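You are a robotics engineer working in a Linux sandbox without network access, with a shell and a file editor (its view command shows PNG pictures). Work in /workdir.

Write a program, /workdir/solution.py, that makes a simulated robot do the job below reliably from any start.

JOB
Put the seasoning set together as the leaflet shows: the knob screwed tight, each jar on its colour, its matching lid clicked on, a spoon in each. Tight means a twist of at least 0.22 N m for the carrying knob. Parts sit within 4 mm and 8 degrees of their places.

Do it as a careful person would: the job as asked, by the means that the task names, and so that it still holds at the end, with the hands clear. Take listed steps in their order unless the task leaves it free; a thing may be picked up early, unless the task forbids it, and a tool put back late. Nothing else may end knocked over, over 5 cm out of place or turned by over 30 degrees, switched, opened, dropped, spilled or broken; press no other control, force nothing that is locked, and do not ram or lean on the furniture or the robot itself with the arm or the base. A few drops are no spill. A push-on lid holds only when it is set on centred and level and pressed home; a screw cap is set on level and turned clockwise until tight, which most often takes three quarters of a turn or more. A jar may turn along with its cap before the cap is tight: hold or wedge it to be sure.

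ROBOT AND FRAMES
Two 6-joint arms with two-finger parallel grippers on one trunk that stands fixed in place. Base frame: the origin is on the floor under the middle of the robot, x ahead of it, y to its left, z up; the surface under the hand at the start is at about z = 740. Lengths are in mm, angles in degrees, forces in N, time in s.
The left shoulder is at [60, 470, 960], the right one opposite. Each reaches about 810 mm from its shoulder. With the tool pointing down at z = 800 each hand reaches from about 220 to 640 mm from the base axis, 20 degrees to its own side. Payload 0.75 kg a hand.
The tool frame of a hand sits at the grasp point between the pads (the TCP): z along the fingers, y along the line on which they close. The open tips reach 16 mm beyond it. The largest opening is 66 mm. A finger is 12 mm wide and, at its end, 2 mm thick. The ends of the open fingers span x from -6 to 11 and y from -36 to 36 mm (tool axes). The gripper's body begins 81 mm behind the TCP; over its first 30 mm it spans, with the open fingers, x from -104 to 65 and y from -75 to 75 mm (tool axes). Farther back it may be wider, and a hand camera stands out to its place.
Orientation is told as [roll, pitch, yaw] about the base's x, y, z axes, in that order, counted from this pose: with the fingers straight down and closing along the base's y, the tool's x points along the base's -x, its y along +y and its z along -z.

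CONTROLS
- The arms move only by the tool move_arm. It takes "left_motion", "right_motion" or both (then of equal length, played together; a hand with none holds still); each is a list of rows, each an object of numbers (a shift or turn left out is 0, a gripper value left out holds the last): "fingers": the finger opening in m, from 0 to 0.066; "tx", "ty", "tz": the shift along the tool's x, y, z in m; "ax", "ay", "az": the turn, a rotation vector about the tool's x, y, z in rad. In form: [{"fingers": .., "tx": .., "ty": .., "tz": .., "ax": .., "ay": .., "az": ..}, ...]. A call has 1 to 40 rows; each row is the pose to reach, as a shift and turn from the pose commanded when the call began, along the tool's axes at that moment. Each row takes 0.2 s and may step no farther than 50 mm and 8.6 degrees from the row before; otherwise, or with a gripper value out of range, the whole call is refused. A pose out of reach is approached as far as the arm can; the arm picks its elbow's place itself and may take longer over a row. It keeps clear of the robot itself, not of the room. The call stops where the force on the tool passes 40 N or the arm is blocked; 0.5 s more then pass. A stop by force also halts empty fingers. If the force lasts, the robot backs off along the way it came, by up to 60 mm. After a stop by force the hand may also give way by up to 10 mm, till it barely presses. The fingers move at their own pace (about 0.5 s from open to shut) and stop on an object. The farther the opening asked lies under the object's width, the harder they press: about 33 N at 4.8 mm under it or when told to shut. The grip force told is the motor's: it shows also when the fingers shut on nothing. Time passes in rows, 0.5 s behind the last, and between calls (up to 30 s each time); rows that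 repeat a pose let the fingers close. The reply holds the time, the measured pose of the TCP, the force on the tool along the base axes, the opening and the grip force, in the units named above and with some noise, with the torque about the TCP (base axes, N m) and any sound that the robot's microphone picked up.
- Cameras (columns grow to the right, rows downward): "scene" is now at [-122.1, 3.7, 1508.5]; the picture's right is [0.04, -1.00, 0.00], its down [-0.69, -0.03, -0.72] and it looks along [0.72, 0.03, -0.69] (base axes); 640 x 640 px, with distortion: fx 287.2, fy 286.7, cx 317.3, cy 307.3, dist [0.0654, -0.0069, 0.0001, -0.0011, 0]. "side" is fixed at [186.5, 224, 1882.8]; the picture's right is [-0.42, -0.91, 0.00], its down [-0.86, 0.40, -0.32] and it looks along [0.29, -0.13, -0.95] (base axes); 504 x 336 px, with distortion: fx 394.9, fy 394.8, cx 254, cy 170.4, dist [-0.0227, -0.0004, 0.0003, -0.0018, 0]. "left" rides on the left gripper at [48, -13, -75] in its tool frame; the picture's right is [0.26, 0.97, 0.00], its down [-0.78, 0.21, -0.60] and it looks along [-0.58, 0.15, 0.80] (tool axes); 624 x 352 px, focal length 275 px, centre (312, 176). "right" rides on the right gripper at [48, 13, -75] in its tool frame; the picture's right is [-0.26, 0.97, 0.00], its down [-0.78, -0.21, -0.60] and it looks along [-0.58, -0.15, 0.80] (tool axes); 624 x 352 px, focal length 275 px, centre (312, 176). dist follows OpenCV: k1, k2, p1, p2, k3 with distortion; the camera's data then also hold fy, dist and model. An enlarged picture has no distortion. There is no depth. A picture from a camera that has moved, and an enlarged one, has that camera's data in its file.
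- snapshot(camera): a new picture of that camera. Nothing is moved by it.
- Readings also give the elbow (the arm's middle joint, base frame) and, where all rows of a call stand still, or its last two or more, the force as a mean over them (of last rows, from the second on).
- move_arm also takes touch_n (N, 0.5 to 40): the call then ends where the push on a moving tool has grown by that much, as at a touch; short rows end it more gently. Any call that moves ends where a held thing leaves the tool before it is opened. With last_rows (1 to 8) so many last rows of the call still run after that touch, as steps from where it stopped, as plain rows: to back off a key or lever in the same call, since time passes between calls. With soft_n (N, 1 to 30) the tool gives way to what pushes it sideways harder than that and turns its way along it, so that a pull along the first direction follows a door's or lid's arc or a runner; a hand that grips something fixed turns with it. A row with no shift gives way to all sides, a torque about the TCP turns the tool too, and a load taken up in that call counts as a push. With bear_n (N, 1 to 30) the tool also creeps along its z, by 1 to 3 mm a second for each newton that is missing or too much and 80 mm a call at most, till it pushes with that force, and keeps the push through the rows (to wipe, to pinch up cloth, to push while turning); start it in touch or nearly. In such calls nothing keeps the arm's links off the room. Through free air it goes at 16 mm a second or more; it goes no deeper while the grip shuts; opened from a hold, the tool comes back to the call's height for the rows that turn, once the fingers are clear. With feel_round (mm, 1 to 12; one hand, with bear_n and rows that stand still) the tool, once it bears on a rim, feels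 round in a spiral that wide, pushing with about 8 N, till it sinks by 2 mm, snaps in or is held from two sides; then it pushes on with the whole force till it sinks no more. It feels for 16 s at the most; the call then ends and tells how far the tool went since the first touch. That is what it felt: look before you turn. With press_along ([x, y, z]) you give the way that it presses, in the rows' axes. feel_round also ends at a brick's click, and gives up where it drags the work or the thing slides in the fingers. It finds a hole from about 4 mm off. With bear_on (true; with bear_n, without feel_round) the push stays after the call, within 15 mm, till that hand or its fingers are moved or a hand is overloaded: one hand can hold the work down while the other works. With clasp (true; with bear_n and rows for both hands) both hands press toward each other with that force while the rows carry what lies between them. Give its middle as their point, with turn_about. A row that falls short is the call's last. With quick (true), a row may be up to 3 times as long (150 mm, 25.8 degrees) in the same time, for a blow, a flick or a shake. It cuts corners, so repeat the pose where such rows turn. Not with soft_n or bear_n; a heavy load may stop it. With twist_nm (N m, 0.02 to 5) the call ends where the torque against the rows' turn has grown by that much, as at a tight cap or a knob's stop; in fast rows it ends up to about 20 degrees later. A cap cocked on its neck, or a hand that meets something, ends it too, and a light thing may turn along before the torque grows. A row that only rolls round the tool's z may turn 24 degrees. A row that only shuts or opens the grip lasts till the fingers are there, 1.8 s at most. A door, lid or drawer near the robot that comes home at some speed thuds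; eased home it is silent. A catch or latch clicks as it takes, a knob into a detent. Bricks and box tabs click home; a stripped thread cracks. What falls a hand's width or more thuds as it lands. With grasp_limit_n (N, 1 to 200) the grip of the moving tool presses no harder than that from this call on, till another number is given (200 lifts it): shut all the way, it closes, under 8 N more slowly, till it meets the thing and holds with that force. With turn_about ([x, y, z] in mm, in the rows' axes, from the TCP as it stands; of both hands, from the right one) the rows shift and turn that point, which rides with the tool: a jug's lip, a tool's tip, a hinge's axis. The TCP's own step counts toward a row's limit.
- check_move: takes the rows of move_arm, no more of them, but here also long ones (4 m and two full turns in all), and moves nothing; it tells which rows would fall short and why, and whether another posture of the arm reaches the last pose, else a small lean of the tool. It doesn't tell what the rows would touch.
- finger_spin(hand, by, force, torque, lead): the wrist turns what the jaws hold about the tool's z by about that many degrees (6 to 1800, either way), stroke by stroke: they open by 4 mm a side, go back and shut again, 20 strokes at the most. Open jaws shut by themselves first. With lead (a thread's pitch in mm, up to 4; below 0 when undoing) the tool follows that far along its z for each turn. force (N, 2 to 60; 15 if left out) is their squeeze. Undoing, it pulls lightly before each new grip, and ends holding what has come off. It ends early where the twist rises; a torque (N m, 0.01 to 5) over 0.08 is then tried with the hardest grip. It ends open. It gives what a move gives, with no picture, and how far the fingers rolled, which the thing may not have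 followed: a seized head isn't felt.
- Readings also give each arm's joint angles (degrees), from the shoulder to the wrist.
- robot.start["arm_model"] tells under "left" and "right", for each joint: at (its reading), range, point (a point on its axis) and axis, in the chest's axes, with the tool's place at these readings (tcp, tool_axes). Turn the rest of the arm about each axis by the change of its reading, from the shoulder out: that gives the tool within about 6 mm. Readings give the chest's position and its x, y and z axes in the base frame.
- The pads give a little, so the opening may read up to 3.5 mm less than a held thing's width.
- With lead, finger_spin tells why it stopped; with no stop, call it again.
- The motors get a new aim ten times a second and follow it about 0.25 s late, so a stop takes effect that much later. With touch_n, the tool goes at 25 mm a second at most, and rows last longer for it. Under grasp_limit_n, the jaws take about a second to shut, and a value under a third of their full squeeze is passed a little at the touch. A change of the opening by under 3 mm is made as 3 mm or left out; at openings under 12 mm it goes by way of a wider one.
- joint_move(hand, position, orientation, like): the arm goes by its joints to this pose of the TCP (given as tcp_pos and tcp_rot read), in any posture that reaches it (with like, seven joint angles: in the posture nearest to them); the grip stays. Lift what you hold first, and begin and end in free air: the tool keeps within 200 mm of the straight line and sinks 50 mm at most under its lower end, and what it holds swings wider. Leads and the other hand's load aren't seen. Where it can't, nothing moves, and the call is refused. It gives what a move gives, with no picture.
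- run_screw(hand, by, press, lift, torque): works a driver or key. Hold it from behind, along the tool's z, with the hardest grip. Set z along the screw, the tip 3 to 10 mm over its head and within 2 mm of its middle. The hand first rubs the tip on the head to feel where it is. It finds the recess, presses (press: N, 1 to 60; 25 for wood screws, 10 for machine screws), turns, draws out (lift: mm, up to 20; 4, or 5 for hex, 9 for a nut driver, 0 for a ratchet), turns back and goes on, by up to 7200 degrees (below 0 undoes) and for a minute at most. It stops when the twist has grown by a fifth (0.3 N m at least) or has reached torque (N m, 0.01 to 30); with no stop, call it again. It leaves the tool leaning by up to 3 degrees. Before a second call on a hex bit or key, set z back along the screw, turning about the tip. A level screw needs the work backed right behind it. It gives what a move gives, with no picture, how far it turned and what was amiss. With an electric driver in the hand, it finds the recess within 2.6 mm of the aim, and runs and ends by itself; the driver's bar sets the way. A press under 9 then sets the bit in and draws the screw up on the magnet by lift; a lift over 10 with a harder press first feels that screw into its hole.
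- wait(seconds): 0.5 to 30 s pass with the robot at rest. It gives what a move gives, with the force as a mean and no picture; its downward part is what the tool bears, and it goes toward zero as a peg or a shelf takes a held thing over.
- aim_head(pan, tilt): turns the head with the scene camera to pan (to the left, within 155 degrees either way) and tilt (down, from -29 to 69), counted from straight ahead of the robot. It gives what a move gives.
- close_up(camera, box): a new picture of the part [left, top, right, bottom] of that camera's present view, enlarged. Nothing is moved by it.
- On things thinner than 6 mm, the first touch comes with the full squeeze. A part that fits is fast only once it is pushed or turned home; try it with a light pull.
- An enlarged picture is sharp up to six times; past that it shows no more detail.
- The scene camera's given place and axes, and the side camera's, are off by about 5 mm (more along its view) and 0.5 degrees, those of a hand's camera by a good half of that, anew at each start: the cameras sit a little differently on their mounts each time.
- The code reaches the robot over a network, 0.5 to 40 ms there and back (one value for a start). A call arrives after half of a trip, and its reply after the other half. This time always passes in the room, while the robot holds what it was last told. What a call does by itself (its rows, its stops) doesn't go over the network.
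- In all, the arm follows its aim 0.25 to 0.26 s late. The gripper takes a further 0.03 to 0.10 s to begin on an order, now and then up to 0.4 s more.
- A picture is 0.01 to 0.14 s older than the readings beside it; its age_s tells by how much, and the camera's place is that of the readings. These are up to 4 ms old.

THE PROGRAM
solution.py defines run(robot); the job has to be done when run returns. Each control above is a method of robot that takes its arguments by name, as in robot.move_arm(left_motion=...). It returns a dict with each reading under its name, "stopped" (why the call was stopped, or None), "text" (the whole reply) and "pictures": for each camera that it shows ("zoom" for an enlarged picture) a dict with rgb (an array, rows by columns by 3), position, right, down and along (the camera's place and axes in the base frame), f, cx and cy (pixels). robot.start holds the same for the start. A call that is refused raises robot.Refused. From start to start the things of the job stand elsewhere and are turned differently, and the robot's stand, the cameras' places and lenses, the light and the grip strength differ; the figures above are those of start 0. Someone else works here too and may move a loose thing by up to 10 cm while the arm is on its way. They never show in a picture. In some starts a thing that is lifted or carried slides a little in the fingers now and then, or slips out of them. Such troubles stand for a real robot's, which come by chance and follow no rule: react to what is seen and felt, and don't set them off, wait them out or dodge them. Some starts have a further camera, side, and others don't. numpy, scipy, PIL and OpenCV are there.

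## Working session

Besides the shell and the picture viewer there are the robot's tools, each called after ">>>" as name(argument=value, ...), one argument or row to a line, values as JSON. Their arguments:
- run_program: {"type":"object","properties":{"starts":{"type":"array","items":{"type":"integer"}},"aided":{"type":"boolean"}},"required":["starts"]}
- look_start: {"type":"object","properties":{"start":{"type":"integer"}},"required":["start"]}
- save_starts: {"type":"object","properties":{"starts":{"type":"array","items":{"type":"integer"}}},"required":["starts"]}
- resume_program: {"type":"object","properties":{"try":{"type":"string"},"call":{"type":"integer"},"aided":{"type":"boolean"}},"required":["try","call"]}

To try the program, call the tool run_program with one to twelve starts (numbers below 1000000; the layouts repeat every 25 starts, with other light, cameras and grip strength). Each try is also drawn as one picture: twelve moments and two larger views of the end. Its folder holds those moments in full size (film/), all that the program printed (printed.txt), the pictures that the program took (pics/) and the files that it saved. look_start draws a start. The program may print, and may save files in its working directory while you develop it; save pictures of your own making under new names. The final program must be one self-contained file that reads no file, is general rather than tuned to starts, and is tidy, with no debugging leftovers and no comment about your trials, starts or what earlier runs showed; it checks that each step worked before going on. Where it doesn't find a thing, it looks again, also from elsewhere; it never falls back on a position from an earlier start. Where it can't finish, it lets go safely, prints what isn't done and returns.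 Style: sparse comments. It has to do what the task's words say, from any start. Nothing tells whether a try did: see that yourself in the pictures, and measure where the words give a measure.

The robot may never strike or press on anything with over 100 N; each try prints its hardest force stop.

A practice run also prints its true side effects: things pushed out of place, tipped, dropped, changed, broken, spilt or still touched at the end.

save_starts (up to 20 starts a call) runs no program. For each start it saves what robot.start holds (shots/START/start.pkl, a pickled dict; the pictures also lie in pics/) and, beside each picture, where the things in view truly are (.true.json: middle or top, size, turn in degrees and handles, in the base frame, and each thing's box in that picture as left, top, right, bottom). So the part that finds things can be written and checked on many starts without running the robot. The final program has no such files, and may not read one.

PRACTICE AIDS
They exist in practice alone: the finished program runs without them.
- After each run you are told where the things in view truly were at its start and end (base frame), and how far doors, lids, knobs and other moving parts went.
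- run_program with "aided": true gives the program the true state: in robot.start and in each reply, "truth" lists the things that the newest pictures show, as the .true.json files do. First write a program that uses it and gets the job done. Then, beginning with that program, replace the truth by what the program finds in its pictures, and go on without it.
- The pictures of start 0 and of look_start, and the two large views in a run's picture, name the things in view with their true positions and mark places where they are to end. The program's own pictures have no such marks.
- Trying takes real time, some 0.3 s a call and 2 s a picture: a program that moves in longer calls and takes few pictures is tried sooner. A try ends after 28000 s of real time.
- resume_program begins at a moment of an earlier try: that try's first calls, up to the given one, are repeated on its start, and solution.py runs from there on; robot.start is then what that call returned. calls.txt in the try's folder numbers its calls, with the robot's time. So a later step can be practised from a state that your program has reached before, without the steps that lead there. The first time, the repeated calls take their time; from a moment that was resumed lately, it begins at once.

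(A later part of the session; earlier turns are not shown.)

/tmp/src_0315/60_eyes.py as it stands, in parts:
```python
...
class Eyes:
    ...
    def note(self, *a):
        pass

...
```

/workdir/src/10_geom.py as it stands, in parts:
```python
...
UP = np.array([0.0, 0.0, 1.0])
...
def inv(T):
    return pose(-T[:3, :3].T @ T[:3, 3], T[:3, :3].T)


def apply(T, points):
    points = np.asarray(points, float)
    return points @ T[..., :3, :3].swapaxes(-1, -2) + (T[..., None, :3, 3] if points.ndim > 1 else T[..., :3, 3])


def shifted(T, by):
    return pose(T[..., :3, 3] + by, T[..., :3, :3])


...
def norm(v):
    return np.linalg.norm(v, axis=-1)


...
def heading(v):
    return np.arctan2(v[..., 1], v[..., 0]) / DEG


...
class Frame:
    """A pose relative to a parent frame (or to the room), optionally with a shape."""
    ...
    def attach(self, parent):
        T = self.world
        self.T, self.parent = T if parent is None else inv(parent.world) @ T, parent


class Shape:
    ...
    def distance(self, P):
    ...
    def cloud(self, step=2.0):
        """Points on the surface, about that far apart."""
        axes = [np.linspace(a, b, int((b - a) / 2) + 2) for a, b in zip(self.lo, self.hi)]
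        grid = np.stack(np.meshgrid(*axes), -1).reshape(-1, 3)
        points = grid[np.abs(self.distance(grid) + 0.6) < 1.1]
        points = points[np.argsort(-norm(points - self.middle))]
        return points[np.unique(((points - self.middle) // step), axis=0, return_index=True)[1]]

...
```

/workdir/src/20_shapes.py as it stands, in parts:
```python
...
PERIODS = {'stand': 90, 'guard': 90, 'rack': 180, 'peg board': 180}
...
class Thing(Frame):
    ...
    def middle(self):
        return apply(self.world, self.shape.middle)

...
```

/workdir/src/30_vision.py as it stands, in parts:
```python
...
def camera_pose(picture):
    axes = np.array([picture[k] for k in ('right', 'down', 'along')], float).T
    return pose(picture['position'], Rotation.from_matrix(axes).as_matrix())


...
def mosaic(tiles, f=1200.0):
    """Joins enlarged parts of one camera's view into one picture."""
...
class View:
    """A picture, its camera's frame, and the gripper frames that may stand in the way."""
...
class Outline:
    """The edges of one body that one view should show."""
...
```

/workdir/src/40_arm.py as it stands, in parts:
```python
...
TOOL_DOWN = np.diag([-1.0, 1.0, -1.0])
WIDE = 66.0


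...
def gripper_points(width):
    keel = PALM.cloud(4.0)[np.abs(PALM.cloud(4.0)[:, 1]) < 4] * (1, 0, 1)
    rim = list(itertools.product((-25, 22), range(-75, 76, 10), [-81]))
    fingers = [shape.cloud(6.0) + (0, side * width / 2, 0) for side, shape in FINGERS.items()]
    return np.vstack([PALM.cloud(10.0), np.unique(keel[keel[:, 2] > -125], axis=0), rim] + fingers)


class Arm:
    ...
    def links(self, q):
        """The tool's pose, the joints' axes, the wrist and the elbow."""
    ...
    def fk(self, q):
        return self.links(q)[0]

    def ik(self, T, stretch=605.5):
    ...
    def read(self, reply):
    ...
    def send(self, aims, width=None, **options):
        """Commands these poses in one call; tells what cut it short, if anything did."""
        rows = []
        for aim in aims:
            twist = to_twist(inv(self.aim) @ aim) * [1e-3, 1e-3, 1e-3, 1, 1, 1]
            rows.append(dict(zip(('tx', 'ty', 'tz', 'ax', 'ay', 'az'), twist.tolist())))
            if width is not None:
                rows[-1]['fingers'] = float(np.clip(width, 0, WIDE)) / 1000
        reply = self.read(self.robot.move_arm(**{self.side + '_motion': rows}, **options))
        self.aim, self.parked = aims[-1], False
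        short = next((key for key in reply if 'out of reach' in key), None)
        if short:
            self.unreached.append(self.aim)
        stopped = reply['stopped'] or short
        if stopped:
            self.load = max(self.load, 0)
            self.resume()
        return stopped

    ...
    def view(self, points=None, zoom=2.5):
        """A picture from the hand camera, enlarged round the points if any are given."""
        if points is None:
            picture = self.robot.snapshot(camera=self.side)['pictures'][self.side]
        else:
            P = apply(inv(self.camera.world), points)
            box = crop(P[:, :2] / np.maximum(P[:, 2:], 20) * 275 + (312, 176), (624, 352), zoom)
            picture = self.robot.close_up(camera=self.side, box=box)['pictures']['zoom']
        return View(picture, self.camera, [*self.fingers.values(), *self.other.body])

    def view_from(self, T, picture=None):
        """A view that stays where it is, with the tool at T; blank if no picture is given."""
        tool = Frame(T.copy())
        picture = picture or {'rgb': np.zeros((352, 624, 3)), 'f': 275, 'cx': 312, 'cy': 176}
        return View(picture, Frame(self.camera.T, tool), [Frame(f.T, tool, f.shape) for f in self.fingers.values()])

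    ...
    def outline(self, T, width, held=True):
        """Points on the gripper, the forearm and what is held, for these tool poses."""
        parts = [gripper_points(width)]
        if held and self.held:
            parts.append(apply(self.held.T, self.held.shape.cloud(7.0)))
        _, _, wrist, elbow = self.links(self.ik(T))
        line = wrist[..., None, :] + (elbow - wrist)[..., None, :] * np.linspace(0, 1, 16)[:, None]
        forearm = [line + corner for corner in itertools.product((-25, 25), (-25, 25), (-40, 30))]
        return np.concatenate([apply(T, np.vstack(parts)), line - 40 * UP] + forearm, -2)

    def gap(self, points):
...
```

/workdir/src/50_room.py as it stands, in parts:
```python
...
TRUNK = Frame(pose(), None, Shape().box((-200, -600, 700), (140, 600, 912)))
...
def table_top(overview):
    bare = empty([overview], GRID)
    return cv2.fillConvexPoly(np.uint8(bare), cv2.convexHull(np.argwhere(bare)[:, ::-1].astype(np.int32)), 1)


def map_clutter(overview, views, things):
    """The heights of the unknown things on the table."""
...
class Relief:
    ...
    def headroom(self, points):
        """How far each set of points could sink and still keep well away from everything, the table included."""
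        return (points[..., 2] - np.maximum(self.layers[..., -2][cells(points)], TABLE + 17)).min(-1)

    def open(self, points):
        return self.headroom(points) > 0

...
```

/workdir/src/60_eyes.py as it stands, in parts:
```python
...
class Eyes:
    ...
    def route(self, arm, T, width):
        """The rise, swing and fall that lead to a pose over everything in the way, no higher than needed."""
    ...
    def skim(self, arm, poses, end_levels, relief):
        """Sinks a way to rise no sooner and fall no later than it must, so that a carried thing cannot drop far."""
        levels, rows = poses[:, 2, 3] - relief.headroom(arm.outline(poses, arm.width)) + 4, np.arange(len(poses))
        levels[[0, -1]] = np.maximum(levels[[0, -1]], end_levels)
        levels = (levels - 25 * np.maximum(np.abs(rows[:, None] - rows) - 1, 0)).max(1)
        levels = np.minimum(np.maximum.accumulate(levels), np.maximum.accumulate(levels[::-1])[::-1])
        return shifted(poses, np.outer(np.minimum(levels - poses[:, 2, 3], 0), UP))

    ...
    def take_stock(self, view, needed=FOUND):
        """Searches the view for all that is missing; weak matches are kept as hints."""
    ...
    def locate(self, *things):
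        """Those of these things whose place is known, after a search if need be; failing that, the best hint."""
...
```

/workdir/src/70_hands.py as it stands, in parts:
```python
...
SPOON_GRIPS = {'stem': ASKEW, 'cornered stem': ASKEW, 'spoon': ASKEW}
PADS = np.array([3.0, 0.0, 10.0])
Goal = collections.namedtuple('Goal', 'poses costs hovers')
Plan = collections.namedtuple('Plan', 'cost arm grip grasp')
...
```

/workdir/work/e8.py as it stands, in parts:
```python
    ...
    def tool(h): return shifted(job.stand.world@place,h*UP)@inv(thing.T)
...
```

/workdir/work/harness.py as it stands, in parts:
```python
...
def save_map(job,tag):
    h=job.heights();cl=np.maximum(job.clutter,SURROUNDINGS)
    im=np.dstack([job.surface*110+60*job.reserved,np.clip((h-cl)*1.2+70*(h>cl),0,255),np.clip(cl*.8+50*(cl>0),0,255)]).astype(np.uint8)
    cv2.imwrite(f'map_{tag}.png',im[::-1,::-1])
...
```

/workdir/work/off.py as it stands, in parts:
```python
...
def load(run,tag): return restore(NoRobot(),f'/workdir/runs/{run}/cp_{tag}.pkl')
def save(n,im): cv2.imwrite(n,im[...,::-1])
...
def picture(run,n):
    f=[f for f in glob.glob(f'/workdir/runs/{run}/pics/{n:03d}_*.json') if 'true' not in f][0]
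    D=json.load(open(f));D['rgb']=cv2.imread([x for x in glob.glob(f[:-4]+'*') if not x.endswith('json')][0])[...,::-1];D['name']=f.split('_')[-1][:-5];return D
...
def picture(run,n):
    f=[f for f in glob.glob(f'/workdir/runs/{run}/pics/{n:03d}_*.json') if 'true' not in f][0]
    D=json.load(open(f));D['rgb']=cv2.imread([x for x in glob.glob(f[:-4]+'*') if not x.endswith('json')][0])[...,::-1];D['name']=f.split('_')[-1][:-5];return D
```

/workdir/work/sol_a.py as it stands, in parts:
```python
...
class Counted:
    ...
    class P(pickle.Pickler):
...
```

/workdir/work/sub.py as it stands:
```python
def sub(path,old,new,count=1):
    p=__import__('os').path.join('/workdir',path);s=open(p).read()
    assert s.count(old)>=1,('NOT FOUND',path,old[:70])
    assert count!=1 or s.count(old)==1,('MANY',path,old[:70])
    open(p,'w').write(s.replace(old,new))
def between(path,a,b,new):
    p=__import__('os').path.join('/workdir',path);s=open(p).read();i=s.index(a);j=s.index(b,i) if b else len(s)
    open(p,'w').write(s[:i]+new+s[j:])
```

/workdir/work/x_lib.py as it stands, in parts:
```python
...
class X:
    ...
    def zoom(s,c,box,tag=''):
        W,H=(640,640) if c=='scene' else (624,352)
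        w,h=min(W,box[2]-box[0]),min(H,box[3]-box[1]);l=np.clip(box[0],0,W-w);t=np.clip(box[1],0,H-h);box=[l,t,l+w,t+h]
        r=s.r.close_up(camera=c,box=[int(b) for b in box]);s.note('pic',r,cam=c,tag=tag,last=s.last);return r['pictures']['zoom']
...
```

View /tmp/m.png

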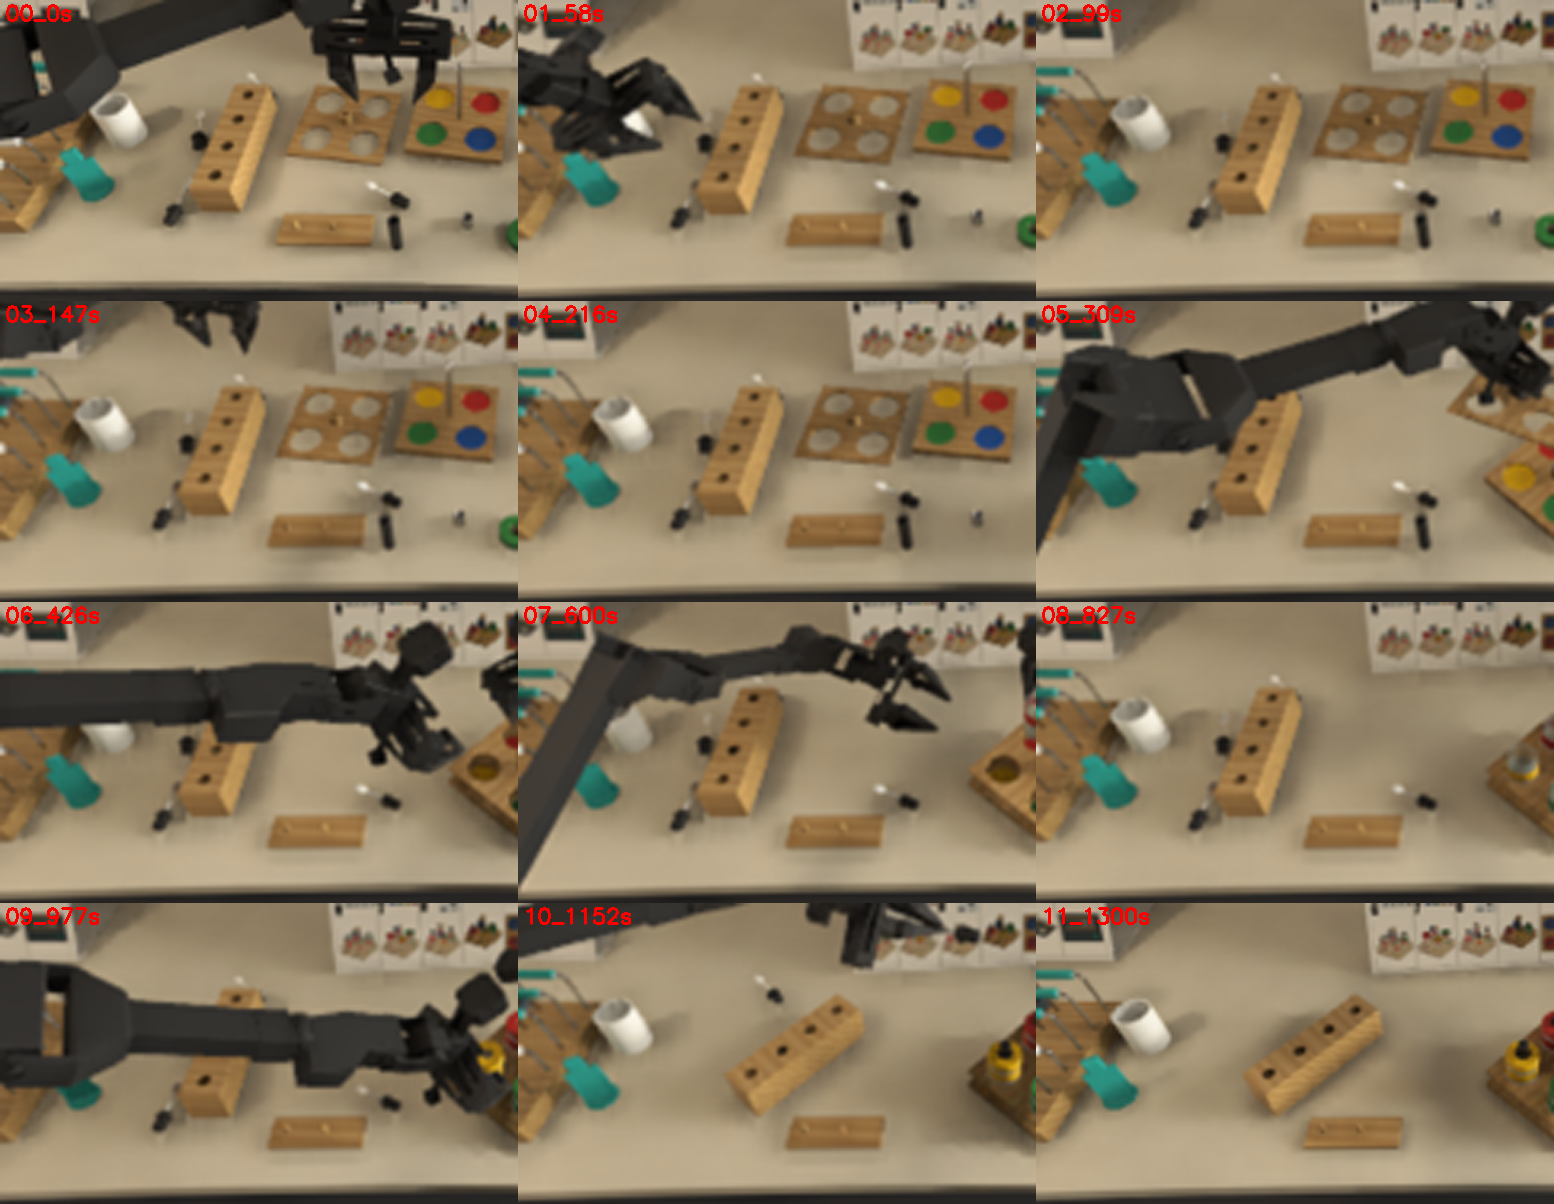

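```bash
cd /workdir/runs/067_start19; awk '$2>985 && $2<1200' calls.txt | tr '\n' ';' | sed 's/ s / /g; s/move_arm/m/g; s/snapshot/SNAP/g; s/close_up/ZOOM/g'; python3 - <<'E'
import cv2,glob,numpy as np,os,json
calls=[(int(l.split()[0]),float(l.split()[1])) for l in open('calls.txt') if l.split()[-1] in('snapshot','close_up')]
fs=sorted(f for f in glob.glob('pics/*.png') if not os.path.basename(f).startswith('000'))
print(len(calls),len(fs))
ims=[]
for (c,t),f in zip(calls,fs):
    if 1000<t<1200:
        D=json.load(open(f[:-3]+'json'))
        if 'left' in f:
            im=cv2.resize(cv2.imread(f),(520,293)); cv2.putText(im,f'{c} {t} {f[5:-4]}',(5,20),0,0.6,(0,0,255),2); ims.append(im); print(c,t,f,np.round(D['position']))
ims=ims[:15]
while len(ims)%3: ims.append(ims[0]*0)
cv2.imwrite('/tmp/m.png',np.vstack([np.hstack(ims[i:i+3]) for i in range(0,len(ims),3)]))
E
```

```text
601 985.4 m;602 986.1 m;603 987.0 m;604 988.6 m;605 988.6 SNAP;606 993.4 m;607 997.5 m;608 997.5 SNAP;609 999.1 m;610 1001.8 m;611 1003.2 m;612 1004.1 m;613 1004.9 m;614 1006.0 m;615 1006.0 SNAP;616 1015.6 m;617 1015.6 SNAP;618 1020.2 m;619 1021.1 m;620 1021.2 SNAP;621 1022.4 m;622 1022.4 SNAP;623 1023.8 m;624 1024.7 m;625 1025.5 m;626 1026.2 m;627 1027.2 m;628 1028.7 m;629 1032.3 m;630 1032.3 SNAP;631 1039.2 m;632 1039.2 SNAP;633 1043.5 m;634 1043.5 SNAP;635 1043.6 ZOOM;636 1045.7 m;637 1047.1 m;638 1047.1 SNAP;639 1047.1 ZOOM;640 1048.8 m;641 1052.0 m;642 1053.3 m;643 1054.7 m;644 1056.0 m;645 1057.8 m;646 1058.5 m;647 1059.5 m;648 1061.0 m;649 1061.0 SNAP;650 1065.8 m;651 1068.2 m;652 1068.3 SNAP;653 1069.5 m;654 1070.8 m;655 1071.8 m;656 1072.5 m;657 1073.7 m;658 1073.7 SNAP;659 1080.4 m;660 1080.4 SNAP;661 1084.5 m;662 1085.4 m;663 1085.4 SNAP;664 1086.8 m;665 1086.9 SNAP;666 1088.3 m;667 1089.2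 m;668 1090.0 m;669 1090.7 m;670 1091.6 m;671 1093.2 m;672 1097.4 m;673 1097.4 SNAP;674 1102.8 m;675 1102.8 SNAP;676 1107.9 m;677 1107.9 SNAP;678 1108.0 ZOOM;679 1110.1 m;680 1111.5 m;681 1111.5 SNAP;682 1111.5 ZOOM;683 1113.3 m;684 1116.5 m;685 1117.8 m;686 1119.2 m;687 1120.5 m;688 1122.1 m;689 1122.9 m;690 1123.8 m;691 1125.4 m;692 1125.4 SNAP;693 1127.0 m;694 1131.3 m;695 1137.4 m;696 1137.5 SNAP;697 1139.2 m;698 1140.6 m;699 1141.5 m;700 1142.3 m;701 1143.4 m;702 1143.4 SNAP;703 1152.1 m;704 1152.2 SNAP;705 1157.2 m;706 1157.3 SNAP;707 1160.8 m;708 1161.8 m;709 1161.8 SNAP;710 1163.2 m;711 1163.2 SNAP;712 1164.7 m;713 1165.6 m;714 1166.3 m;715 1167.1 m;716 1168.0 m;717 1169.6 m;718 1173.5 m;719 1173.6 SNAP;720 1178.8 m;721 1178.9 SNAP;722 1183.3 m;723 1183.4 SNAP;724 1183.4 ZOOM;725 1185.7 m;726 1186.9 m;727 1186.9 SNAP;728 1187.0 ZOOM;729 1188.7 m;730 1191.9 m;731 1193.2 m;732 1194.6 m;733 1195.9 m;734 1197.5 m;735 1198.2 m;736 1199.2 m;255 255
615 1006.0 pics/663_left.png [323. 461. 870.]
617 1015.6 pics/665_left.png [ 411.   96. 1150.]
652 1068.3 pics/701_left.png [372. 174. 907.]
658 1073.7 pics/707_left.png [371. 178. 864.]
660 1080.4 pics/709_left.png [ 325.  147. 1070.]
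696 1137.5 pics/746_left.png [470. 443. 915.]
702 1143.4 pics/752_left.png [465. 443. 867.]
704 1152.2 pics/755_left.png [ 392.   91. 1144.]
706 1157.3 pics/757_left.png [ 432.    6. 1138.]
```

View /tmp/m.png

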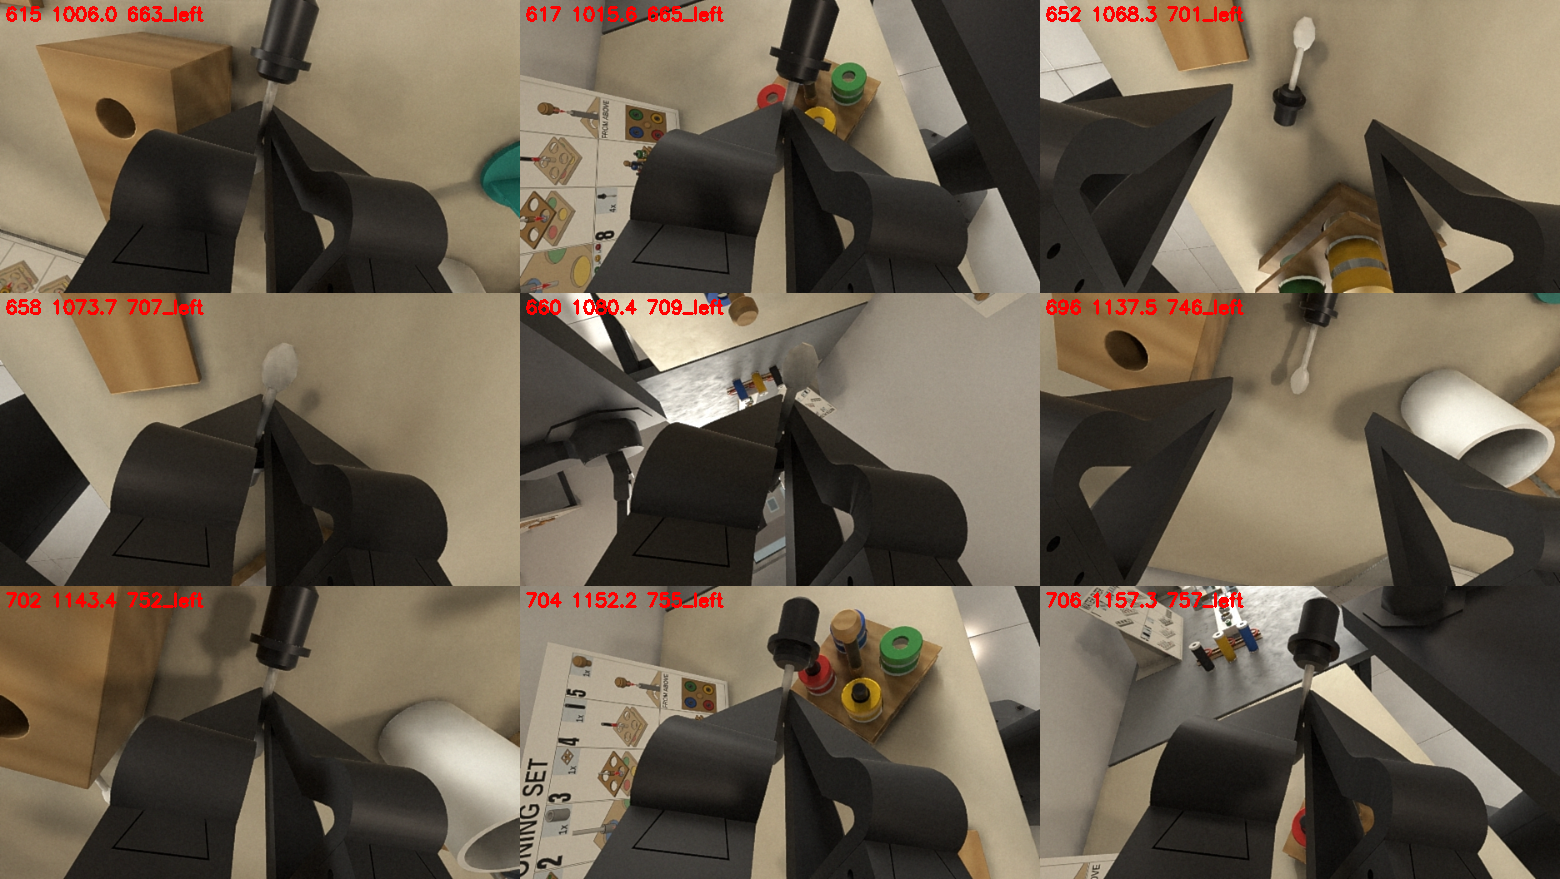

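```bash
cd /workdir; cat work/harness.py | head -90; cat > work/o19.py <<'E'
exec(open('/workdir/work/off.py').read())
run='067_start19'
job=load('066_start151','finding_the_stand')
print(sorted(os.path.basename(f) for f in glob.glob(f'/workdir/runs/{run}/pics/*.png'))[:30])
print([l.strip() for l in open(f'/workdir/runs/{run}/calls.txt')][:20])
E
python3 work/o19.py
```

```text
# ---- development harness
import sys, os, pickle, time, traceback, json
np.set_printoptions(precision=2, suppress=True, linewidth=200)
class Counted:
    def __init__(s, robot, n=0): s._r=robot; s.n=n; s.last=robot.start; s.truth=robot.start.get('truth'); s.secs=0
    def __getattr__(s, k):
        v=getattr(s._r,k)
        if k in('start','Refused') or not callable(v): return v
        def f(**a):
            s.n+=1; t=time.time()
            try: r=v(**a)
            finally: s.secs+=time.time()-t
            if 'left_tcp_pos' in r: s.last=r
            if k=='snapshot' and s.n<3: log(k,list(r))
            if r.get('truth') is not None: s.truth=r['truth']
            if r.get('stopped'):
                log(f'[{s.n}] STOP',r['stopped'])
                if 'torque grew' not in r['stopped']: print(f'[{s.n}] STOP',r['stopped'][:90])
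            if r.get('heard'):
                log(f'[{s.n}] SOUND',r['heard'])
                if r['heard']!='snap': print(f'[{s.n}] SOUND',r['heard'])
            return r
        return f
MOVES=[]
_send=Arm.send
def send_(self,aims,width=None,**o):
    stop=_send(self,aims,width,**o);r=self.robot.last
    if stop and not r['stopped']: print('SHORT',self.robot.n,self.side,self.q.round(),(self.aim_for(self.q)-aims[-1])[:3,3].round(),r['text'][:r['text'].find('t: ')][:200]);log('SHORT',self.robot.n)
    if norm((self.aim_for(self.q)-aims[-1])[:3,3])>25 and not r['stopped']: print('FAR',self.robot.n,self.side,(self.aim_for(self.q)-aims[-1])[:3,3].round(),self.q.round(),r['text'][:r['text'].find('t: ')][:200])
    MOVES.append(dict(n=self.robot.n,side=self.side,goal=self.goal.copy(),q=self.q.copy(),way=self.way.copy(),bias=self.bias.copy(),rows=len(aims),F=r[self.side+'_ft_force'],M=r[self.side+'_ft_torque'],w=self.width,held=self.held and self.held.kind,t=r['t'],miss=self.tool.T[:3,3]-self.fk(self.goal)[:3,3]))
    return stop
Arm.send=send_
QUIET=set()
def note_(self,tag,view,outlines,*extra):
    n=self.robot.n;sup=[]
    if view is not None:
        im=np.ascontiguousarray(view.rgb[...,::-1])
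        for o in outlines:
            if o.view is not view: continue
            o.place(); sup.append(round(o.support(),2))
            for p in o.uv[::2]:
                q=p*16
                if np.abs(q).max()<1e6: cv2.circle(im,(int(q[0]),int(q[1])),12,(0,255,0),-1,cv2.LINE_AA,4)
        cv2.putText(im,f'{n} {tag}',(5,im.shape[0]-8),0,.7,(0,0,255),2)
        note_.k=getattr(note_,'k',0)+1
        if im.shape[1]<1000: cv2.imwrite(f'n{n:04d}_{note_.k%10}.jpg',im)
    tr=[t for t in self.robot.truth or [] if 'base' in t['name']]
    if tr:
        now=np.r_[tr[0]['centre'][:2],tr[0]['yaw']]
        if np.abs(now-getattr(note_,'stand',0)).max()>1.5: note_.stand=now;log('   true stand',now,'est',self.stand.pos[:2].round(1))
    log(f'[{n}]',tag,*sup,*[np.round(e/[1,1,1,DEG,DEG,DEG],1) if isinstance(e,np.ndarray) and e.shape==(6,) else e for e in extra])
def log(*a):
    with open('log.txt','a') as f: print(*a,file=f)
Eyes.note=note_
def _named():
    d={('g',k):v for k,v in globals().items() if isinstance(v,(type,Shape)) or k=='TRUNK'}
    d.update({('s',k):v for k,v in SHAPES.items()});d.update({('f',k):v for k,v in FINGERS.items()});return d
def checkpoint(job,tag):
    ids={id(v):k for k,v in _named().items()};ids[id(job.robot)]=('r',0)
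    class P(pickle.Pickler):
        def persistent_id(s,o): return ids.get(id(o))
    with open(f'cp_{tag}.pkl','wb') as f: P(f).dump((job.robot.n,job))
    save_map(job,tag)
    log(f'== {tag} call {job.robot.n} t={job.robot.last["t"]} real={time.time()-T0:.0f} incalls={job.robot.secs:.0f}')
def save_map(job,tag):
    h=job.heights();cl=np.maximum(job.clutter,SURROUNDINGS)
    im=np.dstack([job.surface*110+60*job.reserved,np.clip((h-cl)*1.2+70*(h>cl),0,255),np.clip(cl*.8+50*(cl>0),0,255)]).astype(np.uint8)
    cv2.imwrite(f'map_{tag}.png',im[::-1,::-1])
def restore(robot,path):
    r=Counted(robot);names=_named();names[('r',0)]=r
    class U(pickle.Unpickler):
        def persistent_load(s,k): return names[tuple(k)]
    r.n,job=U(open(path,'rb')).load()
    for t in job.spoons+list(job.parts.values()): t.__dict__.pop("looks",0);t.__dict__.setdefault("lost_at",None);t.not_at=[x for x in t.__dict__.get("not_at",[]) if len(x)==2];t.__dict__.setdefault('not_at',[]);t.__dict__.setdefault('doubtful',False);t.__dict__.setdefault('place',None)
    job.hints=[];job.__dict__.setdefault('unsearched',np.ones(CELLS));job.__dict__.setdefault('failures',0);job.__dict__.setdefault('random',np.random.default_rng(0))
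    job.guard=job.parts['guard']
    for a in job.arms:
        a.clicked=False;a.__dict__.setdefault('unreached',[])
        if robot.start: a.read(robot.start)
    return job
T0=time.time()
def run(robot):
    try: experiment(robot)
    except Exception: print(' <'.join(f'{f.name}:{f.lineno}' for f in traceback.extract_tb(sys.exc_info()[2])[::-1]),repr(sys.exc_info()[1]))
    finally: pickle.dump(MOVES,open('moves.pkl','wb'))
def truth(job,*names):
    job.robot.snapshot(camera='scene')
    print([(t['name'][:8],*map(int,t['centre']),t['yaw'],t.get('tilt')) for t in job.robot.truth if any(n in t['name'] for n in names)])
def brief(r):
    t=r['text'];return t[:t.find('left_tcp_pos')][:600].replace('\n',' ')
['000_left.png', '000_right.png', '000_scene.png', '000_side.png', '007_scene.png', '008_zoom.png', '009_zoom.png', '010_zoom.png', '011_zoom.png', '012_zoom.png', '013_zoom.png', '014_zoom.png', '015_zoom.png', '016_zoom.png', '018_zoom.png', '021_left.png', '023_left.png', '026_left.png', '029_left.png', '031_left.png', '034_left.png', '037_left.png', '043_right.png', '045_right.png', '048_right.png', '052_right.png', '055_right.png', '057_right.png', '060_right.png', '064_zoom.png']
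['1 1.3 s joint_move', '2 4.3 s move_arm', '3 5.1 s joint_move', '4 8.8 s move_arm', '5 9.9 s aim_head', '6 9.9 s snapshot', '7 10.0 s close_up', '8 10.0 s close_up', '9 10.1 s close_up', '10 10.1 s close_up', '11 10.2 s close_up', '12 10.2 s close_up', '13 10.3 s close_up', '14 10.3 s close_up', '15 40.4 s close_up', '16 40.6 s close_up', '17 45.5 s move_arm', '18 45.5 s snapshot', '19 49.8 s move_arm', '20 49.8 s snapshot']
```

```bash
cd /workdir; cat > work/o19.py <<'E'
exec(open('/workdir/work/off.py').read())
run='067_start19'
job=load('066_start151','finding_the_stand')
job.head=Frame(camera_pose(picture(run,7)))
view=View(mosaic([picture(run,8+k) for k in range(8)]),job.head,[TRUNK])
job.things,job.missing=[],list(job.stock)
for t in job.stock: t.parent=None;t.doubtful,t.lost_at,t.not_at=False,None,[]
job.robot.n=0
job.surface=table_top(view); job.clutter*=0
job.take_stock(view)
for t in job.things: print(t.name,t.middle.round(),round(heading(t.T[:3,0])))
print('missing',[t.name for t in job.missing])
job.clutter=map_clutter(view,[],job.things)
pickle.dump([(t.name,t.T) for t in job.things],open('/tmp/off/t19.pkl','wb'))
save_map(job,'19')
arm=job.left
for n in (746,752,755):
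    D=picture(run,n);arm.offset*=0;arm.locate(camera_pose(D)@inv(arm.mount));print(n,arm.tool.T[:3,3].round(),arm.tool.T[:3,2].round(2),arm.q.round())
    v=arm.view_from(arm.tool.T,D)
    job.robot.n=n;job.note('x',v,[Outline(v,t,job.things) for t in job.things if t.kind in('rack','spoon')])
ims=[cv2.imread(f) for n in (746,752) for f in glob.glob(f'n0{n}_*.jpg')][:2]
m=cv2.imread('map_19.png')
cv2.imwrite('/tmp/m.png',np.vstack([np.hstack(ims),cv2.resize(m,(1248,686))]))
E
rm -f /tmp/off/n07*; python3 work/o19.py
```

```text
stand [533.  11. 815.] 83
rack [455. 377. 769.] -180
guard [529. 213. 753.] 84
peg board [314. 207. 751.] 90
red lid [ 674. -241.  747.] 0
yellow lid [ 297. -369.  747.] 0
green lid [310. -91. 747.] 0
blue lid [ 529. -424.  747.] 0
red jar [ 478. -136.  775.] 0
yellow jar [ 374. -423.  775.] 0
green jar [ 306. -206.  774.] 0
blue jar [ 626. -355.  775.] 0
knob [ 403. -196.  756.] 0
long spacer [293.  99. 775.] 0
spoon [498. 460. 755.] 20
spoon [372. 122. 754.] 60
spoon [356. 439. 755.] -10
short spacer [329.  -5. 751.] 0
missing ['spoon']
746 [512. 463. 838.] [ 0.   -0.04 -1.  ] [  0.  29.  93.  -3.  58. -12.]
752 [504. 463. 789.] [-0.04 -0.04 -1.  ] [  0.  34.  95.  -3.  54. -12.]
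755 [ 427.   57. 1068.] [ 0.22 -0.81 -0.54] [-38.  11.  92. -54.  39. -67.]
```

View /tmp/m.png

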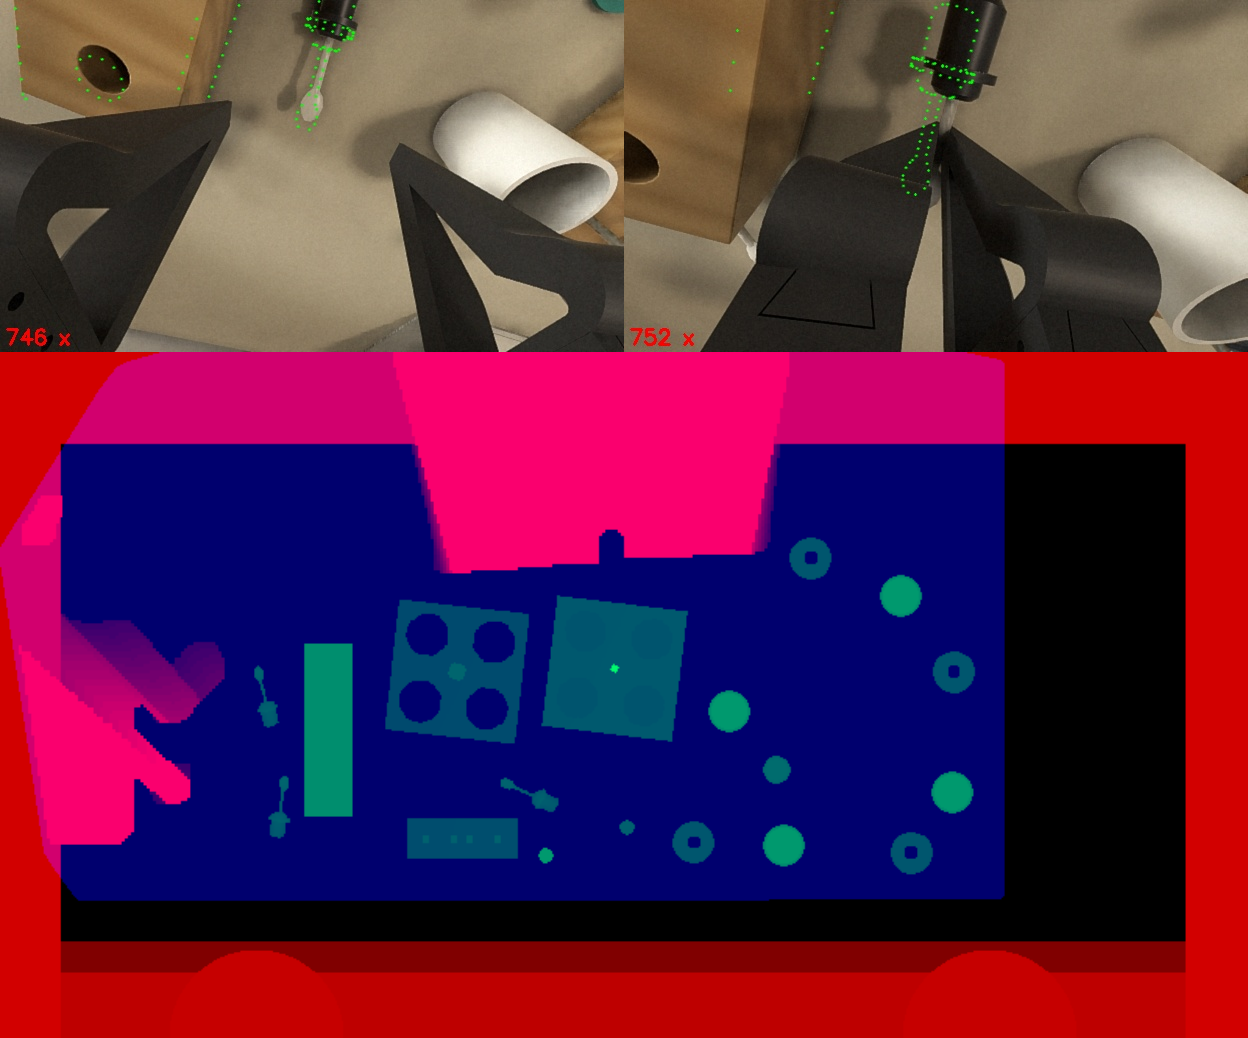

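```bash
cd /workdir; cat >> work/o19.py <<'E'
sp=[t for t in job.things if t.kind=='spoon'][0]
job.things=[t for t in job.things if t.kind in('rack','peg board') or t is sp]
D=picture(run,755);arm.locate(camera_pose(D)@inv(arm.mount));T1=arm.tool.T.copy()
D=picture(run,752);arm.locate(camera_pose(D)@inv(arm.mount));arm.goal=arm.q.copy()
sp.T=shifted(sp.T,(2,3,25));sp.attach(arm.tool);arm.held=sp;arm.hold='stem';arm.width=3;job.right.parked=True
job.clutter=np.minimum(job.clutter,60)
rise,swing,fall=job.route(arm,T1,3)
print(len(rise),len(swing),len(fall))
rack=job.parts['rack']
for q in rise+swing+fall:
    T=arm.fk(q);P=arm.outline(T,3);d=rack.shape.distance(apply(inv(rack.T),P))
    print(T[:3,3].round(),q.round(),round(d.min(),1),P[d.argmin()].round(), round(P[:,2].min()))
E
python3 work/o19.py | tail -50
```

```text
yellow lid [ 297. -369.  747.] 0
green lid [310. -91. 747.] 0
blue lid [ 529. -424.  747.] 0
red jar [ 478. -136.  775.] 0
yellow jar [ 374. -423.  775.] 0
green jar [ 306. -206.  774.] 0
blue jar [ 626. -355.  775.] 0
knob [ 403. -196.  756.] 0
long spacer [293.  99. 775.] 0
spoon [498. 460. 755.] 20
spoon [372. 122. 754.] 60
spoon [356. 439. 755.] -10
short spacer [329.  -5. 751.] 0
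missing ['spoon']
746 [512. 463. 838.] [ 0.   -0.04 -1.  ] [  0.  29.  93.  -3.  58. -12.]
752 [504. 463. 789.] [-0.04 -0.04 -1.  ] [  0.  34.  95.  -3.  54. -12.]
755 [ 427.   57. 1068.] [ 0.22 -0.81 -0.54] [-38.  11.  92. -54.  39. -67.]
2 30 0
[504. 463. 806.] [  0.  32.  94.  -3.  56. -12.] 38.1 [466. 446. 794.] 782
[504. 463. 818.] [  0.  31.  94.  -3.  58. -12.] 38.5 [467. 446. 800.] 794
[506. 454. 837.] [ -1.  29.  93.  -4.  60. -13.] 33.6 [470. 436. 818.] 813
[510. 438. 842.] [ -2.  28.  93.  -5.  59. -15.] 24.3 [474. 425. 818.] 817
[513. 423. 844.] [ -3.  28.  93.  -7.  58. -17.] 19.2 [478. 407. 820.] 819
[516. 407. 845.] [ -5.  28.  94.  -9.  56. -19.] 18.7 [480. 396. 819.] 819
[518. 391. 845.] [ -6.  28.  94. -11.  55. -20.] 18.6 [483. 378. 819.] 819
[520. 376. 845.] [ -7.  28.  94. -13.  53. -22.] 18.4 [485. 361. 819.] 819
[521. 360. 845.] [ -9.  28.  95. -15.  51. -23.] 18.9 [487. 343. 819.] 819
[522. 344. 845.] [-10.  28.  95. -17.  49. -25.] 22.8 [503. 340. 822.] 819
[522. 329. 845.] [-11.  28.  95. -19.  48. -26.] 32.3 [504. 324. 822.] 819
[522. 313. 845.] [-12.  28.  96. -22.  46. -27.] 41.9 [545. 331. 839.] 820
[521. 298. 845.] [-14.  28.  96. -24.  44. -28.] 49.4 [544. 316. 838.] 820
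[520. 283. 845.] [-15.  28.  97. -27.  43. -28.] 59.7 [543. 301. 838.] 821
[518. 267. 845.] [-16.  28.  97. -30.  41. -29.] 71.5 [541. 286. 837.] 822
[516. 253. 845.] [-18.  28.  98. -33.  39. -29.] 79.2 [482. 355. 880.] 822
[513. 238. 845.] [-19.  28.  98. -36.  38. -29.] 75.6 [477. 340. 876.] 823
[510. 223. 845.] [-20.  28.  99. -40.  36. -29.] 74.5 [472. 326. 872.] 824
[507. 209. 845.] [-22.  28.  99. -44.  35. -28.] 76.3 [466. 312. 868.] 824
[502. 195. 845.] [-23.  29. 100. -48.  33. -27.] 80.7 [460. 298. 864.] 825
[498. 181. 845.] [-24.  29. 101. -52.  32. -26.] 86.2 [553. 322. 883.] 826
[493. 167. 845.] [-26.  29. 101. -57.  31. -24.] 84.2 [545. 311. 877.] 827
[487. 154. 868.] [-27.  27. 101. -57.  32. -28.] 104.1 [537. 300. 893.] 852
[482. 141. 893.] [-28.  24. 101. -57.  33. -32.] 125.4 [529. 289. 911.] 878
[475. 129. 918.] [-29.  22. 100. -56.  34. -37.] 146.5 [520. 278. 930.] 902
[469. 116. 943.] [-31.  19.  99. -56.  35. -42.] 167.6 [511. 267. 948.] 925
[462. 105. 968.] [-32.  17.  98. -55.  36. -47.] 188.6 [501. 256. 965.] 949
[454.  93. 993.] [-33.  16.  97. -55.  37. -52.] 209.6 [492. 245. 983.] 973
[ 446.   82. 1018.] [-35.  14.  95. -54.  38. -57.] 230.6 [ 481.  234. 1001.] 997
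[ 438.   72. 1043.] [-36.  12.  94. -53.  39. -62.] 251.5 [ 471.  223. 1019.] 1019
[ 430.   61. 1064.] [-37.  11.  92. -53.  39. -66.] 269.1 [ 460.  212. 1033.] 1033
[ 427.   57. 1068.] [-38.  11.  92. -54.  39. -67.] 272.3 [ 455.  208. 1034.] 1034
```

```bash
cd /workdir; python3 - <<'E'
import sys; sys.path.insert(0,'/workdir/work')
from sub import *
sub('src/70_hands.py','''PADS = np.array([3.0, 0.0, 10.0])
''','')
sub('src/40_arm.py','''WIDE = 66.0
''','''WIDE, PADS = 66.0, np.array([3.0, 0.0, 10.0])
''')
sub('src/40_arm.py','''        """Points on the gripper, the forearm and what is held, for these tool poses."""
        parts = [gripper_points(width)]
        if held and self.held:
            parts.append(apply(self.held.T, self.held.shape.cloud(7.0)))
        _, _, wrist, elbow = self.links(self.ik(T))
        line = wrist[..., None, :] + (elbow - wrist)[..., None, :] * np.linspace(0, 1, 16)[:, None]
        forearm = [line + corner for corner in itertools.product((-25, 25), (-25, 25), (-40, 30))]
        return np.concatenate([apply(T, np.vstack(parts)), line - 40 * UP] + forearm, -2)
''','''        """Points on the gripper, the forearm and what is held, also as low as that could swing, for these poses."""
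        _, _, wrist, elbow = self.links(self.ik(T))
        line = wrist[..., None, :] + (elbow - wrist)[..., None, :] * np.linspace(0, 1, 16)[:, None]
        parts = [apply(T, gripper_points(width)), line - 40 * UP]
        parts += [line + corner for corner in itertools.product((-25, 25), (-25, 25), (-40, 30))]
        if held and self.held:
            points = apply(self.held.T, self.held.shape.cloud(7.0))
            parts.append(apply(T, points))
            if self.held.kind not in PERIODS:
                lowest = apply(T, PADS)[..., 2:] - norm(points - PADS)
                parts.append(np.concatenate([parts[-1][..., :2], lowest[..., None]], -1))
        return np.concatenate(parts, -2)
''')
sub('src/60_eyes.py','relief.headroom(arm.outline(poses, arm.width)) + 4,','relief.headroom(arm.outline(poses, arm.width)) + 8,')
E
python3 work/o19.py | tail -36 | head -24
cat > work/o16.py <<'E'
exec(open('/workdir/work/off.py').read())
run='067_start16'
job=load('066_start151','finding_the_stand')
job.head=Frame(camera_pose(picture(run,7)))
nz=sorted(int(os.path.basename(f)[:3]) for f in glob.glob(f'/workdir/runs/{run}/pics/*zoom.png'))
print(nz[:12],nz[-10:])
view=View(mosaic([picture(run,8+k) for k in range(8)]),job.head,[TRUNK])
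save('/tmp/m.png',view.rgb)
E
python3 work/o16.py
```

```text
746 [512. 463. 838.] [ 0.   -0.04 -1.  ] [  0.  29.  93.  -3.  58. -12.]
752 [504. 463. 789.] [-0.04 -0.04 -1.  ] [  0.  34.  95.  -3.  54. -12.]
755 [ 427.   57. 1068.] [ 0.22 -0.81 -0.54] [-38.  11.  92. -54.  39. -67.]
3 29 0
[504. 463. 806.] [  0.  32.  94.  -3.  56. -12.] 38.1 [466. 446. 794.] 756
[504. 463. 836.] [  0.  29.  93.  -3.  60. -12.] 38.2 [466. 446. 787.] 786
[504. 463. 847.] [  0.  28.  92.  -3.  62. -12.] 38.1 [466. 446. 799.] 797
[506. 453. 866.] [ -1.  26.  92.  -4.  64. -14.] 32.8 [469. 435. 818.] 816
[509. 437. 871.] [ -2.  25.  92.  -5.  63. -16.] 24.3 [473. 418. 823.] 821
[512. 421. 873.] [ -3.  25.  92.  -7.  62. -17.] 22.6 [471. 410. 823.] 823
[515. 404. 873.] [ -5.  25.  92.  -9.  60. -19.] 22.5 [474. 392. 823.] 823
[517. 388. 873.] [ -6.  25.  93. -11.  58. -21.] 22.5 [476. 375. 823.] 823
[518. 371. 873.] [ -7.  25.  93. -13.  57. -23.] 22.5 [478. 357. 823.] 823
[519. 355. 873.] [ -9.  25.  94. -15.  55. -24.] 23.6 [550. 371. 824.] 823
[520. 339. 873.] [-10.  25.  94. -17.  53. -25.] 23.7 [550. 355. 824.] 823
[519. 323. 873.] [-12.  25.  95. -20.  51. -27.] 25.0 [549. 340. 824.] 823
[519. 307. 873.] [-13.  25.  95. -22.  49. -28.] 33.1 [548. 325. 824.] 823
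[518. 291. 873.] [-14.  25.  96. -24.  47. -29.] 45.1 [546. 310. 825.] 824
[516. 275. 873.] [-16.  25.  96. -27.  46. -30.] 58.5 [544. 294. 825.] 824
[514. 259. 873.] [-17.  25.  97. -30.  44. -30.] 72.4 [542. 280. 825.] 824
[512. 244. 873.] [-18.  25.  97. -33.  42. -31.] 86.5 [539. 265. 825.] 824
[508. 229. 873.] [-20.  25.  98. -36.  40. -31.] 100.7 [535. 250. 825.] 825
[505. 214. 873.] [-21.  25.  99. -40.  39. -31.] 100.8 [467. 318. 897.] 825
[501. 199. 873.] [-22.  25.  99. -43.  37. -31.] 102.4 [460. 303. 893.] 825
[8, 9, 10, 11, 12, 13, 14, 15, 16, 18, 62, 63] [548, 549, 555, 556, 557, 558, 559, 560, 561, 562]
```

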